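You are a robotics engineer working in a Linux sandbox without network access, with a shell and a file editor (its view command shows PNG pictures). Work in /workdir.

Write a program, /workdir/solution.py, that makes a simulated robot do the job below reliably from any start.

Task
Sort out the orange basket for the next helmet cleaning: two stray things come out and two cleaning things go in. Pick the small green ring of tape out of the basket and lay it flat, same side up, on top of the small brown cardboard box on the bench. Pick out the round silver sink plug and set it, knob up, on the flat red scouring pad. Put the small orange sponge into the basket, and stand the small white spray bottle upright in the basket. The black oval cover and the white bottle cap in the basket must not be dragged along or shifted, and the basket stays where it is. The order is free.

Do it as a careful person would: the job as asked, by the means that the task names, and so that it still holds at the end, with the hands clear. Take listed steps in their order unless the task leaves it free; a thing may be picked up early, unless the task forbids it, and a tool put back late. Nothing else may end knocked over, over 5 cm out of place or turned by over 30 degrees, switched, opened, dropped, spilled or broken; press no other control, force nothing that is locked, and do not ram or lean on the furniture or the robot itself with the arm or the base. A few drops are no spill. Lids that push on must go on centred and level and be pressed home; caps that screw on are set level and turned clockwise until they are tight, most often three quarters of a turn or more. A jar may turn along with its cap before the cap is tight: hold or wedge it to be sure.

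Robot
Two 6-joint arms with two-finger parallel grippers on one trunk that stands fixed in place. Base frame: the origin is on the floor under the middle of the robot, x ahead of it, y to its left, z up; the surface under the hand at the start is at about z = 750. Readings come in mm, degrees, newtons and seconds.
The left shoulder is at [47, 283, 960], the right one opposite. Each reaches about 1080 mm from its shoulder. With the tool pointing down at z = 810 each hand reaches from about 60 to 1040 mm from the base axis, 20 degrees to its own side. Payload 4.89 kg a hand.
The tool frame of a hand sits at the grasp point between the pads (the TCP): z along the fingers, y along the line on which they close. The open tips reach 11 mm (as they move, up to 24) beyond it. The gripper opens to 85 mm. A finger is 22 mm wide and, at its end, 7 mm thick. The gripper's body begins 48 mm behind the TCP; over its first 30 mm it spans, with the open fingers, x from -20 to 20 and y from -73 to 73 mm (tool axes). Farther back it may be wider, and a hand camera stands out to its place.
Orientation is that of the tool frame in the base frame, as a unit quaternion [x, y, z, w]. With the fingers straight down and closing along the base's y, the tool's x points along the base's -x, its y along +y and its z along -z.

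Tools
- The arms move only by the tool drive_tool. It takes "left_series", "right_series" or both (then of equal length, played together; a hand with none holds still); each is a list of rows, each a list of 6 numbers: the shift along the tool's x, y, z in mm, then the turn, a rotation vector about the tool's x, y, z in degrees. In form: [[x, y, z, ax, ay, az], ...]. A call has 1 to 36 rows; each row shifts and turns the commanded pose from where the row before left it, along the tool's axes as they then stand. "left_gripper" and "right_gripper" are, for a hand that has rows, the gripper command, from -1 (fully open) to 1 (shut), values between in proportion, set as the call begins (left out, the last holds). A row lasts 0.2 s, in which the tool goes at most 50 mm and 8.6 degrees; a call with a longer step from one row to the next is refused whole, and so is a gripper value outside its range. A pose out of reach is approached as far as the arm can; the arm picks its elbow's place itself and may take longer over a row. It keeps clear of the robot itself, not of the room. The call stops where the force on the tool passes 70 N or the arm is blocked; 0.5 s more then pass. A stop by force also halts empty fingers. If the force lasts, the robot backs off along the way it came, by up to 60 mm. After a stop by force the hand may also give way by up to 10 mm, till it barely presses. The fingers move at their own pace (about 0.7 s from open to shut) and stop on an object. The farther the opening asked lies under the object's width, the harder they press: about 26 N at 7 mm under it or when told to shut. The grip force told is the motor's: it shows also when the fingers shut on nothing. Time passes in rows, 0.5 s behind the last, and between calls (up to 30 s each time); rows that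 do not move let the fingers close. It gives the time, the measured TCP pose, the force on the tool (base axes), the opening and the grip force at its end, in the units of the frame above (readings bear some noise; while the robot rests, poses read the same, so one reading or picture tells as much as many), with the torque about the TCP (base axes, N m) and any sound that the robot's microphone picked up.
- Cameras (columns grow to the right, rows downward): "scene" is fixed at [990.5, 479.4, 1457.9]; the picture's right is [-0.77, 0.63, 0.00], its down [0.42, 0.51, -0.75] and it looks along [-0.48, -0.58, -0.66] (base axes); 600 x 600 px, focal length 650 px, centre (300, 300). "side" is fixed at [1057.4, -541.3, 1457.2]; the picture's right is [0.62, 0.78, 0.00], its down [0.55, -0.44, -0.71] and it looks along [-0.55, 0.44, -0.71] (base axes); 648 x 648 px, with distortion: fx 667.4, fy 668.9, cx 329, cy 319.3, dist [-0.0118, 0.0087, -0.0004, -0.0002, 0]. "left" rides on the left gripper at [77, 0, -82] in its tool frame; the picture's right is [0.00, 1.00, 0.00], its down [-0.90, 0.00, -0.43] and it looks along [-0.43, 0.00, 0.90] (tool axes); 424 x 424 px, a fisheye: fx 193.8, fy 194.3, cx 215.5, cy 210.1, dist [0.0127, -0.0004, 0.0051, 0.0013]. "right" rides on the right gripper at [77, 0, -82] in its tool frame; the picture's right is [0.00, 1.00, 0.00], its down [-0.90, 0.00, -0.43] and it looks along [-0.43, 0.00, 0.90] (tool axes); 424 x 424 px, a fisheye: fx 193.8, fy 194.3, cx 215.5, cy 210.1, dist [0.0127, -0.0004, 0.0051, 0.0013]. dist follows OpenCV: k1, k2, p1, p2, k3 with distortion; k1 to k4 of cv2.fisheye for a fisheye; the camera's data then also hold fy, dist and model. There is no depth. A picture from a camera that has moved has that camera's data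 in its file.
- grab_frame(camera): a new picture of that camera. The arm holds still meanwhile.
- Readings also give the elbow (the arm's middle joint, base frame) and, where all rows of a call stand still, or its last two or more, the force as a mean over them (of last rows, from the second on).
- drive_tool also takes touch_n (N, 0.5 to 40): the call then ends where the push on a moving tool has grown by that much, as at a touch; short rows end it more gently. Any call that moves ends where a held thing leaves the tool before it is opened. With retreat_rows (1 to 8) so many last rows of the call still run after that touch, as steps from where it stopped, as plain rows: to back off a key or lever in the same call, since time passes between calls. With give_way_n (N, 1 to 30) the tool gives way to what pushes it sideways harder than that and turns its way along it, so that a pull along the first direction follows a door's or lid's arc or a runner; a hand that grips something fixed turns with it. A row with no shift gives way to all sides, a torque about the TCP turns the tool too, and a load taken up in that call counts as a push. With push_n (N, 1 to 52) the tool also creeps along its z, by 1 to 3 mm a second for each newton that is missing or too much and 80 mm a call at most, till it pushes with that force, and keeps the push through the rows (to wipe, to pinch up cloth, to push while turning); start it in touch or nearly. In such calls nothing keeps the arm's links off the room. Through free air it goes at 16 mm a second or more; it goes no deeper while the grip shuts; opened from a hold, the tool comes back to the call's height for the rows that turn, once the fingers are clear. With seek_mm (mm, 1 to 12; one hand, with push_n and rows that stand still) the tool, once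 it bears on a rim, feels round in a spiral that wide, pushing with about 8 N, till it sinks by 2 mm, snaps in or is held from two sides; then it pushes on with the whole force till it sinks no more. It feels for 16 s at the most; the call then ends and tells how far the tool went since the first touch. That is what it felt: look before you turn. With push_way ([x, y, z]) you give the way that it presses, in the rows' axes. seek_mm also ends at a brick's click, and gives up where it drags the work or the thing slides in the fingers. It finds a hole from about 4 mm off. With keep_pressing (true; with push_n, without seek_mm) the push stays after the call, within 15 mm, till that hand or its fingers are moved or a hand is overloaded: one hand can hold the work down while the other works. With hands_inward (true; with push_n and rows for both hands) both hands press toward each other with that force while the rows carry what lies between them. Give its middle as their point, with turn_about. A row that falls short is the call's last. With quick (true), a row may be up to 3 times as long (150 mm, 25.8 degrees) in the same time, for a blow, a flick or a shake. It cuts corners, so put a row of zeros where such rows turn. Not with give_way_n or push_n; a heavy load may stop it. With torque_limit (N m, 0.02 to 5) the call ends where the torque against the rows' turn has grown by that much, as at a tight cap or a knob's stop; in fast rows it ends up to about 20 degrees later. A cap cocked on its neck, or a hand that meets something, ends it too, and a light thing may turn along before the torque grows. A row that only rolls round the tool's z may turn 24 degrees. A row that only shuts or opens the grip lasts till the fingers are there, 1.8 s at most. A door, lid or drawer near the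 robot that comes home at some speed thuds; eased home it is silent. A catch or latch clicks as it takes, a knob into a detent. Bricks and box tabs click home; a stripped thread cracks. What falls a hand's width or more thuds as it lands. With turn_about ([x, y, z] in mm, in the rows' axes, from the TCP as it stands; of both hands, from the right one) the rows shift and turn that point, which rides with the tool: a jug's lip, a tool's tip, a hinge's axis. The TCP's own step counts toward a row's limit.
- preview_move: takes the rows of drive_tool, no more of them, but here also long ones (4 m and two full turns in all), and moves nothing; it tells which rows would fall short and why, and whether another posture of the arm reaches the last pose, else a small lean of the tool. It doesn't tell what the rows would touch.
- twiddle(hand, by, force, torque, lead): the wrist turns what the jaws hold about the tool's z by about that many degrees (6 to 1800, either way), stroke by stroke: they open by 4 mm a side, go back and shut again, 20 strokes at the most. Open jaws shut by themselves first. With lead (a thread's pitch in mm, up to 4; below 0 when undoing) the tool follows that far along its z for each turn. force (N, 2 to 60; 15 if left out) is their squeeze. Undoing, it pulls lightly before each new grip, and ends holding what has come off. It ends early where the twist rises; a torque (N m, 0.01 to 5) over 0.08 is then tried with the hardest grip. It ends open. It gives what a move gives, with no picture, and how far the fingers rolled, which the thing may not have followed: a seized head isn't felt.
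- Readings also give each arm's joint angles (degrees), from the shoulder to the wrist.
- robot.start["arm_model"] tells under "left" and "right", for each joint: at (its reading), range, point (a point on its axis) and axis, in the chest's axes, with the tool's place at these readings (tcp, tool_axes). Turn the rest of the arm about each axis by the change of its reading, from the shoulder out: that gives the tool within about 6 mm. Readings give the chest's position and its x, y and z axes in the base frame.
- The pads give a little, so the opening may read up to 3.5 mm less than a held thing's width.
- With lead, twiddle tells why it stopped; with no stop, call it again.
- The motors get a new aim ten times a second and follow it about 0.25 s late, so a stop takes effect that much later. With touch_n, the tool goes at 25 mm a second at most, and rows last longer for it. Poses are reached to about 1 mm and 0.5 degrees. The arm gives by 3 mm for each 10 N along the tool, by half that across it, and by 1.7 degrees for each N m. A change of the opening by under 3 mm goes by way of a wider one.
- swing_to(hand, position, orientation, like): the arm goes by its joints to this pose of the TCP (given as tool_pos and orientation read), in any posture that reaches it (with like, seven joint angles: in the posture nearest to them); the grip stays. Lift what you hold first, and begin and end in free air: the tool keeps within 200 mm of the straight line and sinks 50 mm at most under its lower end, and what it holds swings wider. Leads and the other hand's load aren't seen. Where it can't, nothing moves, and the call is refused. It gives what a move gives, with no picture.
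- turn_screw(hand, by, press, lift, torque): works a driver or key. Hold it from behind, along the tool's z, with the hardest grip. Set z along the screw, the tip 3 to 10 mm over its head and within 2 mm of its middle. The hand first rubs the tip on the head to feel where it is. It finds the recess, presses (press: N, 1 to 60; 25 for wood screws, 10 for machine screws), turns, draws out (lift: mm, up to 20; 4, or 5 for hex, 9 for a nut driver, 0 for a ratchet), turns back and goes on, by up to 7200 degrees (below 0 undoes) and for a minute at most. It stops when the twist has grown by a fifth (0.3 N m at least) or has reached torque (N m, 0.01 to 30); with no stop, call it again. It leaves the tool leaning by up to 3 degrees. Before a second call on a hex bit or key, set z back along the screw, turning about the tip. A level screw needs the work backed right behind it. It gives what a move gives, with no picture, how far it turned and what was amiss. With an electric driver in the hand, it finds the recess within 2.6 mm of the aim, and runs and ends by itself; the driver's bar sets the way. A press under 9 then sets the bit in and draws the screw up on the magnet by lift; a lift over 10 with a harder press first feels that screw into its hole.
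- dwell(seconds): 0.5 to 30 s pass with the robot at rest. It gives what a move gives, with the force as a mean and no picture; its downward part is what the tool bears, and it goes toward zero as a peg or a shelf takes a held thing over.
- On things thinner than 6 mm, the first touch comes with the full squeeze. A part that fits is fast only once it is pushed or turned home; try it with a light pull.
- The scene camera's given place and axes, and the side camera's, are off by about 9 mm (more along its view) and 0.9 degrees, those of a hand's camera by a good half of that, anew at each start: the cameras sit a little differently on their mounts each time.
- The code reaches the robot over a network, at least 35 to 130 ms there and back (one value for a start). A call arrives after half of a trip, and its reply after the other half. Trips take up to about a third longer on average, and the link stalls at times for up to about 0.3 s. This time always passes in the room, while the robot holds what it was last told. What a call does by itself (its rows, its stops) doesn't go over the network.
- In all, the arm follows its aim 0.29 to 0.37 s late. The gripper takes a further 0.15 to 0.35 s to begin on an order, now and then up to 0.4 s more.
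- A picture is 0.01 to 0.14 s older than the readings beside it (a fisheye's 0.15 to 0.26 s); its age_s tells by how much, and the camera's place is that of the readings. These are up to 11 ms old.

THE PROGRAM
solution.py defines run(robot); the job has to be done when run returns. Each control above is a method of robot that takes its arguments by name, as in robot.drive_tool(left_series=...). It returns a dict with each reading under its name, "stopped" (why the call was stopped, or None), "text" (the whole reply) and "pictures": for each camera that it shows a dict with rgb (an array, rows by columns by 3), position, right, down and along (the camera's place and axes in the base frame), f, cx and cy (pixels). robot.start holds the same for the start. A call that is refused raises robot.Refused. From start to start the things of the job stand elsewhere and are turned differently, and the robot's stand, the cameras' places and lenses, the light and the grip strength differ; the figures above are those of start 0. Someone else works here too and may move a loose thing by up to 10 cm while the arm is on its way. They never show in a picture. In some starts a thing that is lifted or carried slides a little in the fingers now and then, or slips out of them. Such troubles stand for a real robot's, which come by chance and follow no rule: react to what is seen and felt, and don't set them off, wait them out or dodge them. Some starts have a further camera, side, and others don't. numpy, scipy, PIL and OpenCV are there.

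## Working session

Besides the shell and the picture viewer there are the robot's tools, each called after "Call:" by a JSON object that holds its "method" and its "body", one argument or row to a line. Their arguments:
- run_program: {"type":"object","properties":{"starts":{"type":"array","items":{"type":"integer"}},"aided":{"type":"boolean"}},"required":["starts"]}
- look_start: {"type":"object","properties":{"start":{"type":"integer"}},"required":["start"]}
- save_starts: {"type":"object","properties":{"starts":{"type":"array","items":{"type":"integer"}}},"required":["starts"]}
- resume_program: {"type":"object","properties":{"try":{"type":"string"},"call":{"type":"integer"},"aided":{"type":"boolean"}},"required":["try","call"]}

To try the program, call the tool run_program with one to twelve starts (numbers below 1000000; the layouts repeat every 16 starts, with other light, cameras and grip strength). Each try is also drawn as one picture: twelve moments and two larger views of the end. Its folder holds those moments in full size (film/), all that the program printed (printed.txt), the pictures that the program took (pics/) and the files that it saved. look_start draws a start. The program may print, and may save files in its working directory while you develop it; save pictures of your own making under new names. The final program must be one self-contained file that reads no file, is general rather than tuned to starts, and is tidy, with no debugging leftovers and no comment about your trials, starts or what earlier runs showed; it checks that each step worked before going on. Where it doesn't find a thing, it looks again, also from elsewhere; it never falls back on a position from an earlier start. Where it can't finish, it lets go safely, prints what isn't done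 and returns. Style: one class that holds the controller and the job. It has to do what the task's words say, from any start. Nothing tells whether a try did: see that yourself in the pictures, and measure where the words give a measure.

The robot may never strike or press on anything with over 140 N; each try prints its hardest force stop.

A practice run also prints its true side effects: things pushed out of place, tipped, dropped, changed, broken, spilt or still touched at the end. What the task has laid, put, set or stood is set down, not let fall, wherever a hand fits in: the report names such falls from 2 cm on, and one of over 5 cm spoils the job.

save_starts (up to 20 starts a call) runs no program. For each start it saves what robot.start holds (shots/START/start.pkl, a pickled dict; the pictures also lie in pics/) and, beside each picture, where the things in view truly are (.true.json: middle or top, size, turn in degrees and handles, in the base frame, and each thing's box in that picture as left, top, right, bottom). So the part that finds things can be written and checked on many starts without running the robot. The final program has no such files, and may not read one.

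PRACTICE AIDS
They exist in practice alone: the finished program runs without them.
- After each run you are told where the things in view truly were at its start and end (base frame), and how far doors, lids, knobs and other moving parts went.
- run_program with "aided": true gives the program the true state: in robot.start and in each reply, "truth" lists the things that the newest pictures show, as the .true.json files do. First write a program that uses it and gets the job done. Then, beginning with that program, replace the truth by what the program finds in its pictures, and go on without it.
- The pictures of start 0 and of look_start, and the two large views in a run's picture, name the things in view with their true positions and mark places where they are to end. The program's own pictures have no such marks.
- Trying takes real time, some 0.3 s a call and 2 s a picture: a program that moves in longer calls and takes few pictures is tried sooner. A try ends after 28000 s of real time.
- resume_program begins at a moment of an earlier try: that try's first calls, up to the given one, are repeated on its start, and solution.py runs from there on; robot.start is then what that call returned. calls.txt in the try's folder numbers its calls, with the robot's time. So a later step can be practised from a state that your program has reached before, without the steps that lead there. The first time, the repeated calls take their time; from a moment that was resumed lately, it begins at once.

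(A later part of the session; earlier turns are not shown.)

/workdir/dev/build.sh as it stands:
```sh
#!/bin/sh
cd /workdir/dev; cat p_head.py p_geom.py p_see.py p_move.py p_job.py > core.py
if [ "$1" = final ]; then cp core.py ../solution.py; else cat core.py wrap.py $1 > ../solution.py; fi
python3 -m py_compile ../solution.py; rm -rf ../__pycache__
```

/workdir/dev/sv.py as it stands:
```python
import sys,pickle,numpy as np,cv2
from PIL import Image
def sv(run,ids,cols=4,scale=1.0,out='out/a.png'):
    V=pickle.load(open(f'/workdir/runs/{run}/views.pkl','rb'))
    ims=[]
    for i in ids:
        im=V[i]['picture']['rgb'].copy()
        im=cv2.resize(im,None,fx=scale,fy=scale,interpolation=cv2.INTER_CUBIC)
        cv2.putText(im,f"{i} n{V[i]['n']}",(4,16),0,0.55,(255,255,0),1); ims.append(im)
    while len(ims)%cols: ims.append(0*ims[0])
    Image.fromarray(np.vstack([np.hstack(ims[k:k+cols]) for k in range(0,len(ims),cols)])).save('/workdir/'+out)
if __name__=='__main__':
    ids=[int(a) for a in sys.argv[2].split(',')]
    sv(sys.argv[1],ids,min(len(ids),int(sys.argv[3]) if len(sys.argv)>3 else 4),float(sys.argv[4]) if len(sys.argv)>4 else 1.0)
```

Call:
{"method": "run_program", "body": {
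  "starts": [200,201,202,203,204,205,206,207,208,209,210,211]
}}

```text
start 200: the program ran to its end; ended at 342 s after 152 calls; force stops 0; side effects: none; picture: runs/013_start200/film.png
truly, at the start (base frame, mm): insulating tape middle [607.0, 24.0, 763.0], turned 37.0 degrees; pivot kit box middle [759.0, -304.0, 770.0], turned 120.0 degrees; plug middle [694.0, 99.0, 767.0], turned 37.0 degrees; scouring pad middle [576.0, -367.0, 755.0], turned 46.0 degrees; orange applicator sponge middle [520.0, 250.0, 762.0]; basket top [631.0, 42.0, 754.0], turned 127.0 degrees; small white spray bottle middle [672.0, 388.0, 816.0], turned 171.0 degrees; spare pivot cover middle [552.0, -16.0, 758.0], turned 127.0 degrees; yellow oil bottle cap middle [643.0, 69.0, 763.0], turned 37.0 degrees; spray button middle [672.0, 388.0, 894.0], slid to -0.0 (shut 0.0, open 5.0); grey helmet right vent slider middle [784.0, 481.0, 957.0], slid to -0.0 (shut 0.0, open 9.0); grey helmet visor middle [838.0, 293.0, 860.0], turned to -0.0 degrees (shut 0.0, open 75.0); grey helmet middle [838.0, 378.0, 879.0], turned 0.0 degrees; orange basket middle [631.0, 42.0, 815.0], turned 127.0 degrees; paper cup middle [864.0, -77.0, 778.0], turned -90.0 degrees; yellow polishing cloth middle [899.0, -217.0, 754.0], its own corners [[818.0, -175.0, 753.0], [847.0, -179.0, 753.0], [978.0, -214.0, 757.0], [955.0, -163.0, 758.0]], 59% lying open
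truly, at the end (base frame, mm): insulating tape middle [759.0, -304.0, 799.0], turned -13.0 degrees; pivot kit box middle [759.0, -304.0, 770.0], turned 120.0 degrees; plug middle [576.0, -367.0, 772.0], turned 43.0 degrees; scouring pad middle [576.0, -367.0, 754.0], turned 46.0 degrees; orange applicator sponge middle [604.0, 29.0, 766.0]; basket top [631.0, 42.0, 754.0], turned 127.0 degrees; small white spray bottle middle [695.0, 83.0, 820.0], turned -151.0 degrees; spare pivot cover middle [552.0, -16.0, 758.0], turned 127.0 degrees; yellow oil bottle cap middle [643.0, 69.0, 763.0], turned 37.0 degrees
truly, parts that move: spray button slides from 0 (shut) to 5 (open) mm: -0 at the start, -0 to -0 on the way, -0 at the end; grey helmet right vent slider slides from 0 (shut) to 9 (open) mm: -0 at the start, -0 to -0 on the way, -0 at the end; grey helmet visor turns from 0 (shut) to 75 (open) degrees: -0 at the start, -0 to -0 on the way, -0 at the end; red helmet visor turns from 0 (shut) to 75 (open) degrees: 39.6 at the start, 39.6 to 39.6 on the way, 39.6 at the end; white helmet visor turns from 0 (shut) to 75 (open) degrees: -0 at the start, -0 to -0 on the way, -0 at the end; black and yellow helmet visor turns from 0 (shut) to 75 (open) degrees: -0 at the start, -0 to -0 on the way, -0 at the end

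start 201: the program ran to its end; ended at 378 s after 159 calls; force stops 0; side effects: none; picture: runs/013_start201/film.png
truly, at the start (base frame, mm): insulating tape middle [527.0, -110.0, 763.0], turned -85.0 degrees; pivot kit box middle [753.0, -207.0, 770.0], turned -114.0 degrees; plug middle [546.0, -224.0, 767.0], turned -85.0 degrees; scouring pad middle [562.0, -429.0, 755.0], turned 168.0 degrees; orange applicator sponge middle [520.0, 250.0, 762.0]; basket top [530.0, -140.0, 754.0], turned 5.0 degrees; small white spray bottle middle [559.0, 149.0, 816.0], turned 52.0 degrees; spare pivot cover middle [522.0, -42.0, 758.0], turned 6.0 degrees; yellow oil bottle cap middle [547.0, -165.0, 763.0], turned -85.0 degrees; spray button middle [559.0, 149.0, 894.0], slid to -0.0 (shut 0.0, open 5.0); orange basket middle [530.0, -140.0, 815.0], turned 5.0 degrees; grey helmet visor middle [838.0, 293.0, 860.0], turned to -0.0 degrees (shut 0.0, open 75.0); paper cup middle [864.0, -77.0, 778.0], turned -90.0 degrees
truly, at the end (base frame, mm): insulating tape middle [754.0, -208.0, 799.0], turned 95.0 degrees; pivot kit box middle [753.0, -207.0, 770.0], turned -115.0 degrees; plug middle [563.0, -430.0, 772.0], turned -79.0 degrees; scouring pad middle [562.0, -429.0, 754.0], turned 168.0 degrees; orange applicator sponge middle [528.0, -110.0, 766.0]; basket top [530.0, -140.0, 754.0], turned 5.0 degrees; small white spray bottle middle [532.0, -213.0, 820.0], turned -5.0 degrees; spare pivot cover middle [522.0, -42.0, 758.0], turned 6.0 degrees; yellow oil bottle cap middle [547.0, -165.0, 763.0], turned -85.0 degrees; spray button middle [532.0, -213.0, 898.0], slid to -0.0 (shut 0.0, open 5.0)
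truly, parts that move: spray button slides from 0 (shut) to 5 (open) mm: -0 at the start, -0 to -0 on the way, -0 at the end; grey helmet visor turns from 0 (shut) to 75 (open) degrees: -0 at the start, -0 to -0 on the way, -0 at the end; grey helmet right vent slider slides from 0 (shut) to 9 (open) mm: -0 at the start, -0 to -0 on the way, -0 at the end; white helmet visor turns from 0 (shut) to 75 (open) degrees: -0 at the start, -0 to -0 on the way, -0 at the end; black and yellow helmet visor turns from 0 (shut) to 75 (open) degrees: -0 at the start, -0 to -0 on the way, -0 at the end; white helmet left vent slider slides from 0 (shut) to 9 (open) mm: -0 at the start, -0 to -0 on the way, -0 at the end

start 202: the program ran to its end; ended at 332 s after 141 calls; force stops 0; side effects: none; picture: runs/013_start202/film.png
truly, at the start (base frame, mm): insulating tape middle [615.0, -37.0, 763.0], turned -17.0 degrees; pivot kit box middle [719.0, -455.0, 770.0], turned 174.0 degrees; plug middle [728.0, -63.0, 767.0], turned -17.0 degrees; scouring pad middle [558.0, -484.0, 755.0], turned 152.0 degrees; orange applicator sponge middle [570.0, 200.0, 762.0]; basket top [644.0, -46.0, 754.0], turned 73.0 degrees; small white spray bottle middle [545.0, 299.0, 816.0], turned -55.0 degrees; spare pivot cover middle [550.0, -17.0, 758.0], turned 74.0 degrees; yellow oil bottle cap middle [673.0, -39.0, 763.0], turned -17.0 degrees; spray button middle [545.0, 299.0, 894.0], slid to -0.0 (shut 0.0, open 5.0); grey helmet visor middle [888.0, 243.0, 860.0], turned to -0.0 degrees (shut 0.0, open 75.0); orange basket middle [644.0, -46.0, 815.0], turned 73.0 degrees; grey helmet middle [888.0, 329.0, 879.0], turned 0.0 degrees; chin strap ring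 middle [951.0, 195.0, 755.0], turned -90.0 degrees
truly, at the end (base frame, mm): insulating tape middle [720.0, -456.0, 799.0], turned 44.0 degrees; pivot kit box middle [719.0, -455.0, 770.0], turned 174.0 degrees; plug middle [558.0, -485.0, 772.0], turned -12.0 degrees; scouring pad middle [558.0, -484.0, 754.0], turned 152.0 degrees; orange applicator sponge middle [614.0, -36.0, 766.0]; basket top [644.0, -46.0, 754.0], turned 73.0 degrees; small white spray bottle middle [723.0, -60.0, 820.0], turned -47.0 degrees; spare pivot cover middle [550.0, -17.0, 758.0], turned 74.0 degrees; yellow oil bottle cap middle [673.0, -39.0, 763.0], turned -17.0 degrees
truly, parts that move: spray button slides from 0 (shut) to 5 (open) mm: -0 at the start, -0 to -0 on the way, -0 at the end; grey helmet visor turns from 0 (shut) to 75 (open) degrees: -0 at the start, -0 to -0 on the way, -0 at the end; red helmet visor turns from 0 (shut) to 75 (open) degrees: 39.6 at the start, 39.6 to 39.6 on the way, 39.6 at the end; grey helmet right vent slider slides from 0 (shut) to 9 (open) mm: -0 at the start, -0 to -0 on the way, -0 at the end; white helmet visor turns from 0 (shut) to 75 (open) degrees: -0 at the start, -0 to -0 on the way, -0 at the end; black and yellow helmet visor turns from 0 (shut) to 75 (open) degrees: -0 at the start, -0 to -0 on the way, -0 at the end

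start 203: the program ran to its end; ended at 419 s after 183 calls; force stops 0; side effects: none; picture: runs/013_start203/film.png
truly, at the start (base frame, mm): insulating tape middle [595.0, -125.0, 763.0], turned 168.0 degrees; pivot kit box middle [646.0, -440.0, 770.0], turned -80.0 degrees; plug middle [481.0, -110.0, 767.0], turned 168.0 degrees; scouring pad middle [445.0, -372.0, 754.0], turned 105.0 degrees; orange applicator sponge middle [520.0, 250.0, 762.0]; basket top [566.0, -119.0, 754.0], turned -102.0 degrees; small white spray bottle middle [497.0, 350.0, 816.0], turned 32.0 degrees; spare pivot cover middle [662.0, -139.0, 758.0], turned -101.0 degrees; yellow oil bottle cap middle [537.0, -129.0, 763.0], turned 168.0 degrees; spray button middle [497.0, 350.0, 894.0], slid to -0.0 (shut 0.0, open 5.0); orange basket middle [566.0, -119.0, 815.0], turned -102.0 degrees; grey helmet visor middle [838.0, 293.0, 860.0], turned to -0.0 degrees (shut 0.0, open 75.0); grey buffing cloth middle [917.0, -404.0, 759.0], its own corners [[870.0, -288.0, 758.0], [948.0, -506.0, 767.0], [879.0, -482.0, 761.0], [961.0, -271.0, 774.0]], 50% lying open; yellow polishing cloth middle [899.0, -217.0, 754.0], its own corners [[818.0, -175.0, 753.0], [847.0, -179.0, 753.0], [978.0, -214.0, 757.0], [955.0, -163.0, 758.0]], 59% lying open; grey helmet right vent slider middle [784.0, 481.0, 957.0], slid to -0.0 (shut 0.0, open 9.0); grey helmet middle [838.0, 378.0, 879.0], turned 0.0 degrees
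truly, at the end (base frame, mm): insulating tape middle [644.0, -440.0, 799.0], turned -127.0 degrees; pivot kit box middle [646.0, -440.0, 770.0], turned -80.0 degrees; plug middle [445.0, -372.0, 772.0], turned -11.0 degrees; scouring pad middle [445.0, -372.0, 754.0], turned 105.0 degrees; orange applicator sponge middle [600.0, -132.0, 766.0]; basket top [566.0, -119.0, 754.0], turned -102.0 degrees; small white spray bottle middle [530.0, -76.0, 820.0], turned 33.0 degrees; spare pivot cover middle [662.0, -139.0, 758.0], turned -101.0 degrees; yellow oil bottle cap middle [538.0, -128.0, 763.0], turned 168.0 degrees
truly, parts that move: spray button slides from 0 (shut) to 5 (open) mm: -0 at the start, -0 to -0 on the way, -0 at the end; grey helmet visor turns from 0 (shut) to 75 (open) degrees: -0 at the start, -0 to -0 on the way, -0 at the end; grey helmet right vent slider slides from 0 (shut) to 9 (open) mm: -0 at the start, -0 to -0 on the way, -0 at the end; grey helmet left vent slider slides from 0 (shut) to 9 (open) mm: -0 at the start, -0 to -0 on the way, -0 at the end; white helmet visor turns from 0 (shut) to 75 (open) degrees: -0 at the start, -0 to -0 on the way, -0 at the end; black and yellow helmet visor turns from 0 (shut) to 75 (open) degrees: -0 at the start, -0 to -0 on the way, -0 at the end
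Trouble with the plug: the plug slipped out of the fingers.
Not done: the basket has not stayed where it was.

start 204: the program ran to its end; ended at 335 s after 146 calls; force stops 0; side effects: none; picture: runs/013_start204/film.png
truly, at the start (base frame, mm): insulating tape middle [534.0, -191.0, 763.0], turned 37.0 degrees; pivot kit box middle [714.0, -403.0, 770.0], turned 117.0 degrees; plug middle [621.0, -115.0, 767.0], turned 37.0 degrees; scouring pad middle [511.0, -412.0, 755.0], turned -3.0 degrees; orange applicator sponge middle [470.0, 250.0, 762.0]; basket top [558.0, -173.0, 754.0], turned 127.0 degrees; small white spray bottle middle [594.0, 424.0, 816.0], turned 130.0 degrees; spare pivot cover middle [480.0, -232.0, 758.0], turned 128.0 degrees; yellow oil bottle cap middle [570.0, -145.0, 763.0], turned 37.0 degrees; orange basket middle [558.0, -173.0, 815.0], turned 127.0 degrees; spray button middle [594.0, 424.0, 894.0], slid to -0.0 (shut 0.0, open 5.0); grey helmet visor middle [788.0, 293.0, 860.0], turned to -0.0 degrees (shut 0.0, open 75.0); grey helmet right vent slider middle [734.0, 481.0, 957.0], slid to -0.0 (shut 0.0, open 9.0); grey helmet middle [788.0, 379.0, 879.0], turned 0.0 degrees; grey buffing cloth middle [867.0, -404.0, 759.0], its own corners [[820.0, -288.0, 758.0], [898.0, -506.0, 767.0], [830.0, -482.0, 761.0], [911.0, -271.0, 774.0]], 50% lying open; yellow polishing cloth middle [849.0, -217.0, 754.0], its own corners [[768.0, -175.0, 753.0], [797.0, -179.0, 753.0], [928.0, -214.0, 757.0], [905.0, -163.0, 758.0]], 59% lying open
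truly, at the end (base frame, mm): insulating tape middle [715.0, -404.0, 799.0], turned -11.0 degrees; pivot kit box middle [714.0, -403.0, 770.0], turned 117.0 degrees; plug middle [513.0, -413.0, 772.0], turned 37.0 degrees; scouring pad middle [511.0, -412.0, 754.0], turned -3.0 degrees; orange applicator sponge middle [529.0, -196.0, 766.0]; basket top [558.0, -173.0, 754.0], turned 127.0 degrees; small white spray bottle middle [623.0, -125.0, 820.0], turned 161.0 degrees; spare pivot cover middle [480.0, -232.0, 758.0], turned 128.0 degrees; yellow oil bottle cap middle [570.0, -145.0, 763.0], turned 37.0 degrees; grey helmet right vent slider middle [734.0, 481.0, 957.0], slid to -0.0 (shut 0.0, open 9.0)
truly, parts that move: spray button slides from 0 (shut) to 5 (open) mm: -0 at the start, -0 to -0 on the way, -0 at the end; grey helmet visor turns from 0 (shut) to 75 (open) degrees: -0 at the start, -0 to -0 on the way, -0 at the end; grey helmet right vent slider slides from 0 (shut) to 9 (open) mm: -0 at the start, -0 to -0 on the way, -0 at the end; red helmet visor turns from 0 (shut) to 75 (open) degrees: 39.6 at the start, 39.6 to 39.6 on the way, 39.6 at the end; white helmet visor turns from 0 (shut) to 75 (open) degrees: -0 at the start, -0 to -0 on the way, -0 at the end; black and yellow helmet visor turns from 0 (shut) to 75 (open) degrees: -0 at the start, -0 to -0 on the way, -0 at the end; white helmet right vent slider slides from 0 (shut) to 9 (open) mm: -0 at the start, -0 to -0 on the way, -0 at the end

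start 205: the program ran to its end; ended at 311 s after 146 calls; force stops 0; side effects: none; picture: runs/013_start205/film.png
truly, at the start (base frame, mm): insulating tape middle [512.0, -186.0, 763.0], turned 2.0 degrees; pivot kit box middle [767.0, -338.0, 770.0], turned -164.0 degrees; plug middle [627.0, -174.0, 767.0], turned 2.0 degrees; scouring pad middle [537.0, -413.0, 755.0], turned -31.0 degrees; orange applicator sponge middle [520.0, 250.0, 762.0]; basket top [542.0, -185.0, 754.0], turned 92.0 degrees; small white spray bottle middle [745.0, 12.0, 816.0], turned -74.0 degrees; spare pivot cover middle [444.0, -188.0, 758.0], turned 93.0 degrees; yellow oil bottle cap middle [567.0, -169.0, 763.0], turned 2.0 degrees; spray button middle [745.0, 12.0, 894.0], slid to -0.0 (shut 0.0, open 5.0); grey helmet visor middle [838.0, 293.0, 860.0], turned to -0.0 degrees (shut 0.0, open 75.0); grey helmet middle [838.0, 378.0, 879.0], turned 0.0 degrees; grey helmet right vent slider middle [784.0, 481.0, 957.0], slid to -0.0 (shut 0.0, open 9.0); orange basket middle [542.0, -185.0, 815.0], turned 92.0 degrees; chin strap ring middle [901.0, 245.0, 755.0], turned -90.0 degrees; paper cup middle [864.0, -77.0, 778.0], turned -90.0 degrees
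truly, at the end (base frame, mm): insulating tape middle [766.0, -337.0, 799.0], turned 74.0 degrees; pivot kit box middle [767.0, -338.0, 770.0], turned -164.0 degrees; plug middle [536.0, -413.0, 772.0], turned -4.0 degrees; scouring pad middle [537.0, -413.0, 754.0], turned -31.0 degrees; orange applicator sponge middle [512.0, -188.0, 766.0]; basket top [542.0, -185.0, 754.0], turned 92.0 degrees; small white spray bottle middle [623.0, -181.0, 820.0], turned -92.0 degrees; spare pivot cover middle [444.0, -188.0, 758.0], turned 93.0 degrees; yellow oil bottle cap middle [567.0, -169.0, 763.0], turned 2.0 degrees
truly, parts that move: spray button slides from 0 (shut) to 5 (open) mm: -0 at the start, -0 to -0 on the way, -0 at the end; grey helmet visor turns from 0 (shut) to 75 (open) degrees: -0 at the start, -0 to -0 on the way, -0 at the end; grey helmet right vent slider slides from 0 (shut) to 9 (open) mm: -0 at the start, -0 to -0 on the way, -0 at the end; white helmet visor turns from 0 (shut) to 75 (open) degrees: -0 at the start, -0 to -0 on the way, -0 at the end; white helmet left vent slider slides from 0 (shut) to 9 (open) mm: -0 at the start, -0 to -0 on the way, -0 at the end; black and yellow helmet visor turns from 0 (shut) to 75 (open) degrees: -0 at the start, -0 to -0 on the way, -0 at the end

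start 206: the program ran to its end; ended at 341 s after 145 calls; force stops 0; side effects: none; picture: runs/013_start206/film.png
truly, at the start (base frame, mm): insulating tape middle [491.0, -29.0, 763.0], turned 15.0 degrees; pivot kit box middle [667.0, -349.0, 770.0], turned 150.0 degrees; plug middle [600.0, 10.0, 767.0], turned 15.0 degrees; scouring pad middle [492.0, -265.0, 755.0], turned -156.0 degrees; orange applicator sponge middle [520.0, 250.0, 762.0]; basket top [520.0, -21.0, 754.0], turned 105.0 degrees; small white spray bottle middle [430.0, 193.0, 816.0], turned -111.0 degrees; spare pivot cover middle [426.0, -47.0, 758.0], turned 106.0 degrees; yellow oil bottle cap middle [541.0, 0.0, 763.0], turned 15.0 degrees; spray button middle [430.0, 193.0, 894.0], slid to -0.0 (shut 0.0, open 5.0); grey helmet visor middle [838.0, 293.0, 860.0], turned to -0.0 degrees (shut 0.0, open 75.0); grey helmet right vent slider middle [784.0, 481.0, 957.0], slid to -0.0 (shut 0.0, open 9.0); grey helmet middle [838.0, 378.0, 879.0], turned 0.0 degrees; orange basket middle [520.0, -21.0, 815.0], turned 105.0 degrees; yellow polishing cloth middle [899.0, -217.0, 754.0], its own corners [[818.0, -175.0, 753.0], [847.0, -179.0, 753.0], [978.0, -214.0, 757.0], [955.0, -163.0, 758.0]], 59% lying open; paper cup middle [864.0, -77.0, 778.0], turned -90.0 degrees
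truly, at the end (base frame, mm): insulating tape middle [668.0, -348.0, 799.0], turned 19.0 degrees; pivot kit box middle [667.0, -349.0, 770.0], turned 150.0 degrees; plug middle [492.0, -264.0, 772.0], turned 10.0 degrees; scouring pad middle [492.0, -265.0, 754.0], turned -156.0 degrees; orange applicator sponge middle [492.0, -29.0, 766.0]; basket top [520.0, -21.0, 754.0], turned 106.0 degrees; small white spray bottle middle [594.0, 1.0, 820.0], turned -95.0 degrees; spare pivot cover middle [425.0, -47.0, 758.0], turned 106.0 degrees; yellow oil bottle cap middle [541.0, 1.0, 763.0], turned 16.0 degrees
truly, parts that move: spray button slides from 0 (shut) to 5 (open) mm: -0 at the start, -0 to -0 on the way, -0 at the end; grey helmet visor turns from 0 (shut) to 75 (open) degrees: -0 at the start, -0 to -0 on the way, -0 at the end; grey helmet right vent slider slides from 0 (shut) to 9 (open) mm: -0 at the start, -0 to -0 on the way, -0 at the end; white helmet visor turns from 0 (shut) to 75 (open) degrees: -0 at the start, -0 to -0 on the way, -0 at the end

start 207: the program ran to its end; ended at 329 s after 147 calls; force stops 0; side effects: none; picture: runs/013_start207/film.png
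truly, at the start (base frame, mm): insulating tape middle [626.0, 20.0, 763.0], turned -68.0 degrees; pivot kit box middle [682.0, -372.0, 770.0], turned 129.0 degrees; plug middle [677.0, -84.0, 767.0], turned -68.0 degrees; scouring pad middle [497.0, -305.0, 755.0], turned -129.0 degrees; orange applicator sponge middle [520.0, 250.0, 762.0]; basket top [637.0, -8.0, 754.0], turned 22.0 degrees; small white spray bottle middle [626.0, 279.0, 816.0], turned -53.0 degrees; spare pivot cover middle [600.0, 83.0, 758.0], turned 23.0 degrees; yellow oil bottle cap middle [661.0, -27.0, 763.0], turned -68.0 degrees; spray button middle [626.0, 279.0, 894.0], slid to -0.0 (shut 0.0, open 5.0); orange basket middle [637.0, -8.0, 815.0], turned 22.0 degrees; grey helmet visor middle [838.0, 293.0, 860.0], turned to -0.0 degrees (shut 0.0, open 75.0); grey helmet middle [838.0, 378.0, 879.0], turned 0.0 degrees
truly, at the end (base frame, mm): insulating tape middle [682.0, -373.0, 799.0], turned -172.0 degrees; pivot kit box middle [682.0, -372.0, 770.0], turned 129.0 degrees; plug middle [499.0, -307.0, 772.0], turned -72.0 degrees; scouring pad middle [497.0, -305.0, 754.0], turned -129.0 degrees; orange applicator sponge middle [626.0, 20.0, 766.0]; basket top [637.0, -8.0, 754.0], turned 22.0 degrees; small white spray bottle middle [660.0, -79.0, 820.0], turned -110.0 degrees; spare pivot cover middle [600.0, 83.0, 758.0], turned 23.0 degrees; yellow oil bottle cap middle [661.0, -26.0, 763.0], turned -68.0 degrees
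truly, parts that move: spray button slides from 0 (shut) to 5 (open) mm: -0 at the start, -0 to -0 on the way, -0 at the end; grey helmet visor turns from 0 (shut) to 75 (open) degrees: -0 at the start, -0 to -0 on the way, -0 at the end; red helmet visor turns from 0 (shut) to 75 (open) degrees: 39.6 at the start, 39.6 to 39.6 on the way, 39.6 at the end; white helmet visor turns from 0 (shut) to 75 (open) degrees: -0 at the start, -0 to -0 on the way, -0 at the end; black and yellow helmet visor turns from 0 (shut) to 75 (open) degrees: -0 at the start, -0 to -0 on the way, -0 at the end; grey helmet right vent slider slides from 0 (shut) to 9 (open) mm: -0 at the start, -0 to -0 on the way, -0 at the end

start 208: the program ran to its end; ended at 2368 s after 1000 calls; force stops 0; side effects: none; picture: runs/013_start208/film.png
truly, at the start (base frame, mm): insulating tape middle [581.0, 69.0, 763.0], turned 0.0 degrees; pivot kit box middle [721.0, -378.0, 770.0], turned 18.0 degrees; plug middle [696.0, 78.0, 767.0], turned 0.0 degrees; scouring pad middle [514.0, -200.0, 755.0], turned 31.0 degrees; orange applicator sponge middle [520.0, 300.0, 762.0]; basket top [611.0, 69.0, 754.0], turned 90.0 degrees; small white spray bottle middle [412.0, 209.0, 816.0], turned -175.0 degrees; spare pivot cover middle [513.0, 68.0, 758.0], turned 91.0 degrees; yellow oil bottle cap middle [637.0, 84.0, 763.0], turned 0.0 degrees; spray button middle [412.0, 209.0, 894.0], slid to -0.0 (shut 0.0, open 5.0); orange basket middle [611.0, 69.0, 815.0], turned 90.0 degrees; grey helmet visor middle [838.0, 343.0, 860.0], turned to -0.0 degrees (shut 0.0, open 75.0); grey helmet middle [838.0, 428.0, 879.0], turned 0.0 degrees; chin strap ring middle [901.0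, 295.0, 755.0], turned -90.0 degrees
truly, at the end (base frame, mm): insulating tape middle [723.0, -379.0, 799.0], turned 63.0 degrees; pivot kit box middle [721.0, -378.0, 770.0], turned 18.0 degrees; plug middle [515.0, -199.0, 772.0], turned 3.0 degrees; scouring pad middle [514.0, -201.0, 754.0], turned 31.0 degrees; orange applicator sponge middle [581.0, 68.0, 766.0]; basket top [611.0, 69.0, 754.0], turned 90.0 degrees; small white spray bottle middle [412.0, 209.0, 816.0], turned -175.0 degrees; spare pivot cover middle [513.0, 69.0, 758.0], turned 91.0 degrees; yellow oil bottle cap middle [637.0, 84.0, 763.0], turned 0.0 degrees; spray button middle [412.0, 209.0, 894.0], slid to -0.0 (shut 0.0, open 5.0)
truly, parts that move: spray button slides from 0 (shut) to 5 (open) mm: -0 at the start, -0 to -0 on the way, -0 at the end; grey helmet visor turns from 0 (shut) to 75 (open) degrees: -0 at the start, -0 to -0 on the way, -0 at the end; white helmet visor turns from 0 (shut) to 75 (open) degrees: -0 at the start, -0 to -0 on the way, -0 at the end; black and yellow helmet visor turns from 0 (shut) to 75 (open) degrees: -0 at the start, -0 to -0 on the way, -0 at the end; grey helmet right vent slider slides from 0 (shut) to 9 (open) mm: -0 at the start, -0 to -0 on the way, -0 at the end; red helmet visor turns from 0 (shut) to 75 (open) degrees: 39.6 at the start, 39.6 to 39.6 on the way, 39.6 at the end; white helmet left vent slider slides from 0 (shut) to 9 (open) mm: -0 at the start, -0 to -0 on the way, -0 at the end; white helmet right vent slider slides from 0 (shut) to 9 (open) mm: -0 at the start, -0 to -0 on the way, -0 at the end
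Trouble with the bottle: there is no room for the right hand.
Trouble with the bottle: the bottle was not found.
Trouble with the bottle: the bottle was not found.
Trouble with the bottle: there is no room for the left hand.
Trouble with the bottle: there is no room for the right hand.
Trouble with the bottle: there is no room for the left hand.
Trouble with the bottle: the bottle was not found.
Trouble with the bottle: the bottle was not found.
Trouble with the bottle: there is no room for the right hand.
Trouble with the bottle: the bottle was not found.
Not done: the bottle was not seen in its place (basket).

start 209: the program ran to its end; ended at 331 s after 146 calls; force stops 0; side effects: none; picture: runs/013_start209/film.png
truly, at the start (base frame, mm): insulating tape middle [621.0, -98.0, 763.0], turned -162.0 degrees; pivot kit box middle [791.0, -386.0, 770.0], turned 28.0 degrees; plug middle [515.0, -142.0, 767.0], turned -162.0 degrees; scouring pad middle [524.0, -496.0, 755.0], turned 86.0 degrees; orange applicator sponge middle [570.0, 200.0, 762.0]; basket top [593.0, -107.0, 754.0], turned -72.0 degrees; small white spray bottle middle [866.0, 14.0, 816.0], turned 33.0 degrees; spare pivot cover middle [686.0, -76.0, 758.0], turned -71.0 degrees; yellow oil bottle cap middle [573.0, -130.0, 763.0], turned -162.0 degrees; orange basket middle [593.0, -107.0, 815.0], turned -72.0 degrees; spray button middle [866.0, 14.0, 894.0], slid to -0.0 (shut 0.0, open 5.0); grey helmet visor middle [888.0, 243.0, 860.0], turned to -0.0 degrees (shut 0.0, open 75.0); grey helmet middle [888.0, 328.0, 879.0], turned 0.0 degrees
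truly, at the end (base frame, mm): insulating tape middle [791.0, -387.0, 799.0], turned 83.0 degrees; pivot kit box middle [791.0, -386.0, 770.0], turned 28.0 degrees; plug middle [523.0, -496.0, 772.0], turned -109.0 degrees; scouring pad middle [524.0, -496.0, 754.0], turned 86.0 degrees; orange applicator sponge middle [623.0, -102.0, 766.0]; basket top [593.0, -107.0, 754.0], turned -72.0 degrees; small white spray bottle middle [573.0, -77.0, 820.0], turned 22.0 degrees; spare pivot cover middle [686.0, -77.0, 758.0], turned -71.0 degrees; yellow oil bottle cap middle [573.0, -130.0, 763.0], turned -162.0 degrees
truly, parts that move: spray button slides from 0 (shut) to 5 (open) mm: -0 at the start, -0 to -0 on the way, -0 at the end; grey helmet visor turns from 0 (shut) to 75 (open) degrees: -0 at the start, -0 to -0 on the way, -0 at the end; red helmet visor turns from 0 (shut) to 75 (open) degrees: 39.6 at the start, 39.6 to 39.6 on the way, 39.6 at the end; grey helmet right vent slider slides from 0 (shut) to 9 (open) mm: -0 at the start, -0 to -0 on the way, -0 at the end; white helmet visor turns from 0 (shut) to 75 (open) degrees: -0 at the start, -0 to -0 on the way, -0 at the end; white helmet left vent slider slides from 0 (shut) to 9 (open) mm: -0 at the start, -0 to -0 on the way, -0 at the end; black and yellow helmet visor turns from 0 (shut) to 75 (open) degrees: -0 at the start, -0 to -0 on the way, -0 at the end

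start 210: the program ran to its end; ended at 316 s after 139 calls; force stops 0; side effects: none; picture: runs/013_start210/film.png
truly, at the start (base frame, mm): insulating tape middle [551.0, 101.0, 763.0], turned -180.0 degrees; pivot kit box middle [531.0, -197.0, 770.0], turned 61.0 degrees; plug middle [436.0, 92.0, 767.0], turned -180.0 degrees; scouring pad middle [471.0, -418.0, 754.0], turned -128.0 degrees; orange applicator sponge middle [470.0, 250.0, 762.0]; basket top [521.0, 101.0, 754.0], turned -90.0 degrees; small white spray bottle middle [585.0, 263.0, 816.0], turned -180.0 degrees; spare pivot cover middle [619.0, 101.0, 758.0], turned -89.0 degrees; yellow oil bottle cap middle [495.0, 86.0, 763.0], turned -180.0 degrees; spray button middle [585.0, 263.0, 894.0], slid to -0.0 (shut 0.0, open 5.0); grey helmet right vent slider middle [734.0, 481.0, 957.0], slid to -0.0 (shut 0.0, open 9.0); grey helmet visor middle [788.0, 293.0, 860.0], turned to -0.0 degrees (shut 0.0, open 75.0); grey helmet middle [788.0, 378.0, 879.0], turned 0.0 degrees; yellow polishing cloth middle [849.0, -217.0, 754.0], its own corners [[768.0, -175.0, 753.0], [797.0, -179.0, 753.0], [928.0, -214.0, 757.0], [905.0, -163.0, 758.0]], 59% lying open; paper cup middle [814.0, -77.0, 778.0], turned -90.0 degrees; orange basket middle [521.0, 101.0, 815.0], turned -90.0 degrees
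truly, at the end (base frame, mm): insulating tape middle [528.0, -194.0, 799.0], turned 109.0 degrees; pivot kit box middle [531.0, -197.0, 770.0], turned 61.0 degrees; plug middle [470.0, -417.0, 772.0], turned -96.0 degrees; scouring pad middle [471.0, -418.0, 754.0], turned -128.0 degrees; orange applicator sponge middle [552.0, 99.0, 766.0]; basket top [521.0, 101.0, 754.0], turned -90.0 degrees; small white spray bottle middle [479.0, 136.0, 820.0], turned -2.0 degrees; spare pivot cover middle [619.0, 101.0, 758.0], turned -89.0 degrees; yellow oil bottle cap middle [495.0, 86.0, 763.0], turned 180.0 degrees
truly, parts that move: spray button slides from 0 (shut) to 5 (open) mm: -0 at the start, -0 to -0 on the way, -0 at the end; grey helmet right vent slider slides from 0 (shut) to 9 (open) mm: -0 at the start, -0 to -0 on the way, -0 at the end; grey helmet visor turns from 0 (shut) to 75 (open) degrees: -0 at the start, -0 to -0 on the way, -0 at the end; white helmet visor turns from 0 (shut) to 75 (open) degrees: -0 at the start, -0 to -0 on the way, -0 at the end; red helmet visor turns from 0 (shut) to 75 (open) degrees: 39.6 at the start, 39.6 to 39.6 on the way, 39.6 at the end; black and yellow helmet visor turns from 0 (shut) to 75 (open) degrees: -0 at the start, -0 to -0 on the way, -0 at the end

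start 211: the program ran to its end; ended at 311 s after 143 calls; force stops 0; side effects: none; picture: runs/013_start211/film.png
truly, at the start (base frame, mm): insulating tape middle [591.0, 44.0, 763.0], turned 24.0 degrees; pivot kit box middle [741.0, -258.0, 770.0], turned -153.0 degrees; plug middle [692.0, 98.0, 767.0], turned 24.0 degrees; scouring pad middle [583.0, -195.0, 755.0], turned 170.0 degrees; orange applicator sponge middle [520.0, 300.0, 762.0]; basket top [618.0, 56.0, 754.0], turned 114.0 degrees; small white spray bottle middle [444.0, 301.0, 816.0], turned 153.0 degrees; spare pivot cover middle [528.0, 16.0, 758.0], turned 115.0 degrees; yellow oil bottle cap middle [636.0, 80.0, 763.0], turned 24.0 degrees; spray button middle [444.0, 301.0, 894.0], slid to -0.0 (shut 0.0, open 5.0); orange basket middle [618.0, 56.0, 815.0], turned 114.0 degrees; grey helmet middle [838.0, 428.0, 879.0], turned 0.0 degrees; grey helmet visor middle [838.0, 343.0, 860.0], turned to -0.0 degrees (shut 0.0, open 75.0); paper cup middle [864.0, -27.0, 778.0], turned -90.0 degrees; yellow polishing cloth middle [899.0, -167.0, 754.0], its own corners [[818.0, -125.0, 753.0], [847.0, -129.0, 753.0], [978.0, -164.0, 757.0], [955.0, -113.0, 758.0]], 59% lying open; chin strap ring middle [901.0, 295.0, 755.0], turned -90.0 degrees
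truly, at the end (base frame, mm): insulating tape middle [742.0, -258.0, 799.0], turned 82.0 degrees; pivot kit box middle [741.0, -258.0, 770.0], turned -153.0 degrees; plug middle [584.0, -195.0, 772.0], turned 22.0 degrees; scouring pad middle [583.0, -195.0, 754.0], turned 170.0 degrees; orange applicator sponge middle [606.0, 22.0, 766.0]; basket top [618.0, 56.0, 754.0], turned 114.0 degrees; small white spray bottle middle [688.0, 82.0, 820.0], turned 148.0 degrees; spare pivot cover middle [528.0, 17.0, 758.0], turned 115.0 degrees; yellow oil bottle cap middle [636.0, 80.0, 763.0], turned 24.0 degrees
truly, parts that move: spray button slides from 0 (shut) to 5 (open) mm: -0 at the start, -0 to -0 on the way, -0 at the end; grey helmet visor turns from 0 (shut) to 75 (open) degrees: -0 at the start, -0 to -0 on the way, -0 at the end; white helmet visor turns from 0 (shut) to 75 (open) degrees: -0 at the start, -0 to -0 on the way, -0 at the end; grey helmet right vent slider slides from 0 (shut) to 9 (open) mm: -0 at the start, -0 to -0 on the way, -0 at the end
```

```bash
cd /workdir; cp solution.py dev/final_a.py; cd dev; cat > tstop.py <<'E'
class Test(Dev):
    """ends at the second trouble"""
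    def _let_go(s):
        super()._let_go(); s.k=getattr(s,'k',0)+1
        if s.k>=2: raise KeyError('stop')
E
./build.sh tstop.py; ls ../runs/013_start208/pics | head -5; ls ../runs/013_start208/pics | wc -l
```

```text
000_left.json
000_left.png
000_right.json
000_right.png
000_scene.json
910
```

Call:
{"method": "run_program", "body": {
  "starts": [208,203],
  "aided": true
}}

```text
start 208: the program ran to its end; ended at 542 s after 231 calls; force stops 0; side effects: none; picture: runs/014_start208/film.png
truly, at the start (base frame, mm): insulating tape middle [581.0, 69.0, 763.0], turned 0.0 degrees; pivot kit box middle [721.0, -378.0, 770.0], turned 18.0 degrees; plug middle [696.0, 78.0, 767.0], turned 0.0 degrees; scouring pad middle [514.0, -200.0, 755.0], turned 31.0 degrees; orange applicator sponge middle [520.0, 300.0, 762.0]; basket top [611.0, 69.0, 754.0], turned 90.0 degrees; small white spray bottle middle [412.0, 209.0, 816.0], turned -175.0 degrees; spare pivot cover middle [513.0, 68.0, 758.0], turned 91.0 degrees; yellow oil bottle cap middle [637.0, 84.0, 763.0], turned 0.0 degrees; spray button middle [412.0, 209.0, 894.0], slid to -0.0 (shut 0.0, open 5.0); orange basket middle [611.0, 69.0, 815.0], turned 90.0 degrees; grey helmet visor middle [838.0, 343.0, 860.0], turned to -0.0 degrees (shut 0.0, open 75.0); grey helmet middle [838.0, 428.0, 879.0], turned 0.0 degrees; chin strap ring middle [901.0, 295.0, 755.0], turned -90.0 degrees
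truly, at the end (base frame, mm): insulating tape middle [721.0, -378.0, 799.0], turned 70.0 degrees; pivot kit box middle [721.0, -378.0, 770.0], turned 18.0 degrees; plug middle [514.0, -199.0, 772.0], turned 1.0 degrees; scouring pad middle [514.0, -201.0, 754.0], turned 31.0 degrees; orange applicator sponge middle [583.0, 68.0, 766.0]; basket top [611.0, 69.0, 754.0], turned 90.0 degrees; small white spray bottle middle [412.0, 209.0, 816.0], turned -175.0 degrees; spare pivot cover middle [513.0, 68.0, 758.0], turned 91.0 degrees; yellow oil bottle cap middle [637.0, 84.0, 763.0], turned 0.0 degrees; grey buffing cloth middle [917.0, -354.0, 759.0], its own corners [[870.0, -238.0, 758.0], [948.0, -456.0, 767.0], [879.0, -432.0, 761.0], [961.0, -221.0, 774.0]], 50% lying open; yellow polishing cloth middle [899.0, -167.0, 754.0], its own corners [[818.0, -125.0, 753.0], [847.0, -129.0, 753.0], [978.0, -164.0, 757.0], [955.0, -113.0, 758.0]], 59% lying open; spray button middle [412.0, 209.0, 894.0], slid to -0.0 (shut 0.0, open 5.0); white helmet visor middle [996.0, -36.0, 850.0], turned to -0.0 degrees (shut 0.0, open 75.0)
truly, parts that move: spray button slides from 0 (shut) to 5 (open) mm: -0 at the start, -0 to -0 on the way, -0 at the end; grey helmet visor turns from 0 (shut) to 75 (open) degrees: -0 at the start, -0 to -0 on the way, -0 at the end; white helmet visor turns from 0 (shut) to 75 (open) degrees: -0 at the start, -0 to -0 on the way, -0 at the end; black and yellow helmet visor turns from 0 (shut) to 75 (open) degrees: -0 at the start, -0 to -0 on the way, -0 at the end; grey helmet right vent slider slides from 0 (shut) to 9 (open) mm: -0 at the start, -0 to -0 on the way, -0 at the end; red helmet visor turns from 0 (shut) to 75 (open)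 degrees: 39.6 at the start, 39.6 to 39.6 on the way, 39.6 at the end
Trouble with the bottle: the bottle was not found.
Trouble with the bottle: the bottle was not found.

    self._locate(self._choose_hand(name), name)
    ~~~~~~~~~~~~^^^^^^^^^^^^^^^^^^^^^^^^^^^^^^^
  File "solution.py", line 801, in _locate
    raise RuntimeError(f"the {name} was not found")
RuntimeError: the bottle was not found

During handling of the above exception, another exception occurred:

Traceback (most recent call last):
  File "solution.py", line 1134, in run
    try: d.run()
         ~~~~~^^
  File "solution.py", line 1059, in run
    self._transfer(name, 6)
    ~~~~~~~~~~~~~~^^^^^^^^^
  File "solution.py", line 1131, in _transfer
    s.log('TRANSFER',a); r=super()._transfer(*a); s.log('DONE',a,r); return r
                           ~~~~~~~~~~~~~~~~~^^^^
  File "solution.py", line 1045, in _transfer
    self._let_go()
    ~~~~~~~~~~~~^^
  File "solution.py", line 1141, in _let_go
    if s.k>=2: raise KeyError('stop')
               ^^^^^^^^^^^^^^^^^^^^^^
KeyError: 'stop'

start 203: the program ran to its end; ended at 372 s after 161 calls; force stops 0; side effects: none; picture: runs/014_start203/film.png
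truly, at the start (base frame, mm): insulating tape middle [595.0, -125.0, 763.0], turned 168.0 degrees; pivot kit box middle [646.0, -440.0, 770.0], turned -80.0 degrees; plug middle [481.0, -110.0, 767.0], turned 168.0 degrees; scouring pad middle [445.0, -372.0, 754.0], turned 105.0 degrees; orange applicator sponge middle [520.0, 250.0, 762.0]; basket top [566.0, -119.0, 754.0], turned -102.0 degrees; small white spray bottle middle [497.0, 350.0, 816.0], turned 32.0 degrees; spare pivot cover middle [662.0, -139.0, 758.0], turned -101.0 degrees; yellow oil bottle cap middle [537.0, -129.0, 763.0], turned 168.0 degrees; spray button middle [497.0, 350.0, 894.0], slid to -0.0 (shut 0.0, open 5.0); orange basket middle [566.0, -119.0, 815.0], turned -102.0 degrees; grey helmet visor middle [838.0, 293.0, 860.0], turned to -0.0 degrees (shut 0.0, open 75.0); grey buffing cloth middle [917.0, -404.0, 759.0], its own corners [[870.0, -288.0, 758.0], [948.0, -506.0, 767.0], [879.0, -482.0, 761.0], [961.0, -271.0, 774.0]], 50% lying open; yellow polishing cloth middle [899.0, -217.0, 754.0], its own corners [[818.0, -175.0, 753.0], [847.0, -179.0, 753.0], [978.0, -214.0, 757.0], [955.0, -163.0, 758.0]], 59% lying open; grey helmet right vent slider middle [784.0, 481.0, 957.0], slid to -0.0 (shut 0.0, open 9.0); grey helmet middle [838.0, 378.0, 879.0], turned 0.0 degrees
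truly, at the end (base frame, mm): insulating tape middle [646.0, -441.0, 799.0], turned 158.0 degrees; pivot kit box middle [646.0, -440.0, 770.0], turned -80.0 degrees; plug middle [443.0, -373.0, 772.0], turned -100.0 degrees; scouring pad middle [445.0, -372.0, 754.0], turned 105.0 degrees; orange applicator sponge middle [598.0, -127.0, 766.0]; basket top [566.0, -119.0, 754.0], turned -102.0 degrees; small white spray bottle middle [530.0, -74.0, 820.0], turned 16.0 degrees; spare pivot cover middle [662.0, -139.0, 758.0], turned -101.0 degrees; yellow oil bottle cap middle [537.0, -128.0, 763.0], turned 168.0 degrees
truly, parts that move: spray button slides from 0 (shut) to 5 (open) mm: -0 at the start, -0 to -0 on the way, -0 at the end; grey helmet visor turns from 0 (shut) to 75 (open) degrees: -0 at the start, -0 to -0 on the way, -0 at the end; grey helmet right vent slider slides from 0 (shut) to 9 (open) mm: -0 at the start, -0 to -0 on the way, -0 at the end; grey helmet left vent slider slides from 0 (shut) to 9 (open) mm: -0 at the start, -0 to -0 on the way, -0 at the end; white helmet visor turns from 0 (shut) to 75 (open) degrees: -0 at the start, -0 to -0 on the way, -0 at the end; black and yellow helmet visor turns from 0 (shut) to 75 (open) degrees: -0 at the start, -0 to -0 on the way, -0 at the end
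Trouble with the bottle: the bottle slipped out of the fingers.
```

```bash
cd /workdir; grep -E "bottle|mount|helmet" runs/014_start208/dev.txt | head -14 | cut -c1-140; grep -A6 "TRANSFER ('bottle'" runs/014_start208/dev.txt | grep look; echo; grep -E "TRUTH|TROUBLE|CHANGED|detect basket" runs/014_start203/dev.txt | cut -c1-140; cd dev; python3 sv.py 014_start208 0,$(grep -A8 "TRANSFER ('bottle'" ../runs/014_start208/dev.txt | grep look | awk '{print $4}' | head -2 | paste -sd,) 3 1.1
```

```text
6 8.6 helmet [844. 452. 878.]
9 17.0 helmet [844. 444. 878.]
15 37.6 mount left [ 2.8  2.  -1.7 -0.  -0.2 -0.1]
22 63.0 mount right [-2.4  0.6 -5.4 -0.1  0.3 -0.2]
22 63.0 detect bottle ([412.9, 209.2, 750.0], 1, 'tilt', 0, 'err', [0.9, 0.2]) 1.0
27 76.5 detect bottle None None
88 206.1 detect bottle None None
98 232.0 TRANSFER ('bottle', 6)
100 235.3 detect bottle ([412.2, 208.8, 750.0], -21, 'tilt', 0, 'err', [0.2, -0.2]) 0.7
102 238.8 detect bottle None None
104 243.3 detect bottle ([411.6, 208.9, 750.0], 3, 'tilt', 0, 'err', [-0.4, -0.1]) 0.96
106 245.6 detect bottle ([412.3, 208.7, 750.0], -8, 'tilt', 0, 'err', [0.3, -0.3]) 0.68
108 249.0 detect bottle None None
110 252.0 detect bottle ([412.5, 208.4, 750.0], -33, 'tilt', 0, 'err', [0.5, -0.6]) 0.59
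100 235.3 look 34 left [ 411.  208. 1150.]
102 238.8 look 35 left [ 504.  144. 1147.]

62 143.7 TRUTH slid plug [-0.3  0.2 -6.9] tilt 1
64 147.8 TRUTH slid plug [ 0.1  0.2 -6.9] tilt 1
114 266.3 TROUBLE RuntimeError('the bottle slipped out of the fingers')
117 278.8 TRUTH moved bottle [497.0, 350.0, 816.0] -> [513.0, 138.0, 816.0] tilt 0
140 325.6 TRUTH slid bottle [ 1.2  2.9 -2.7] tilt 0
```

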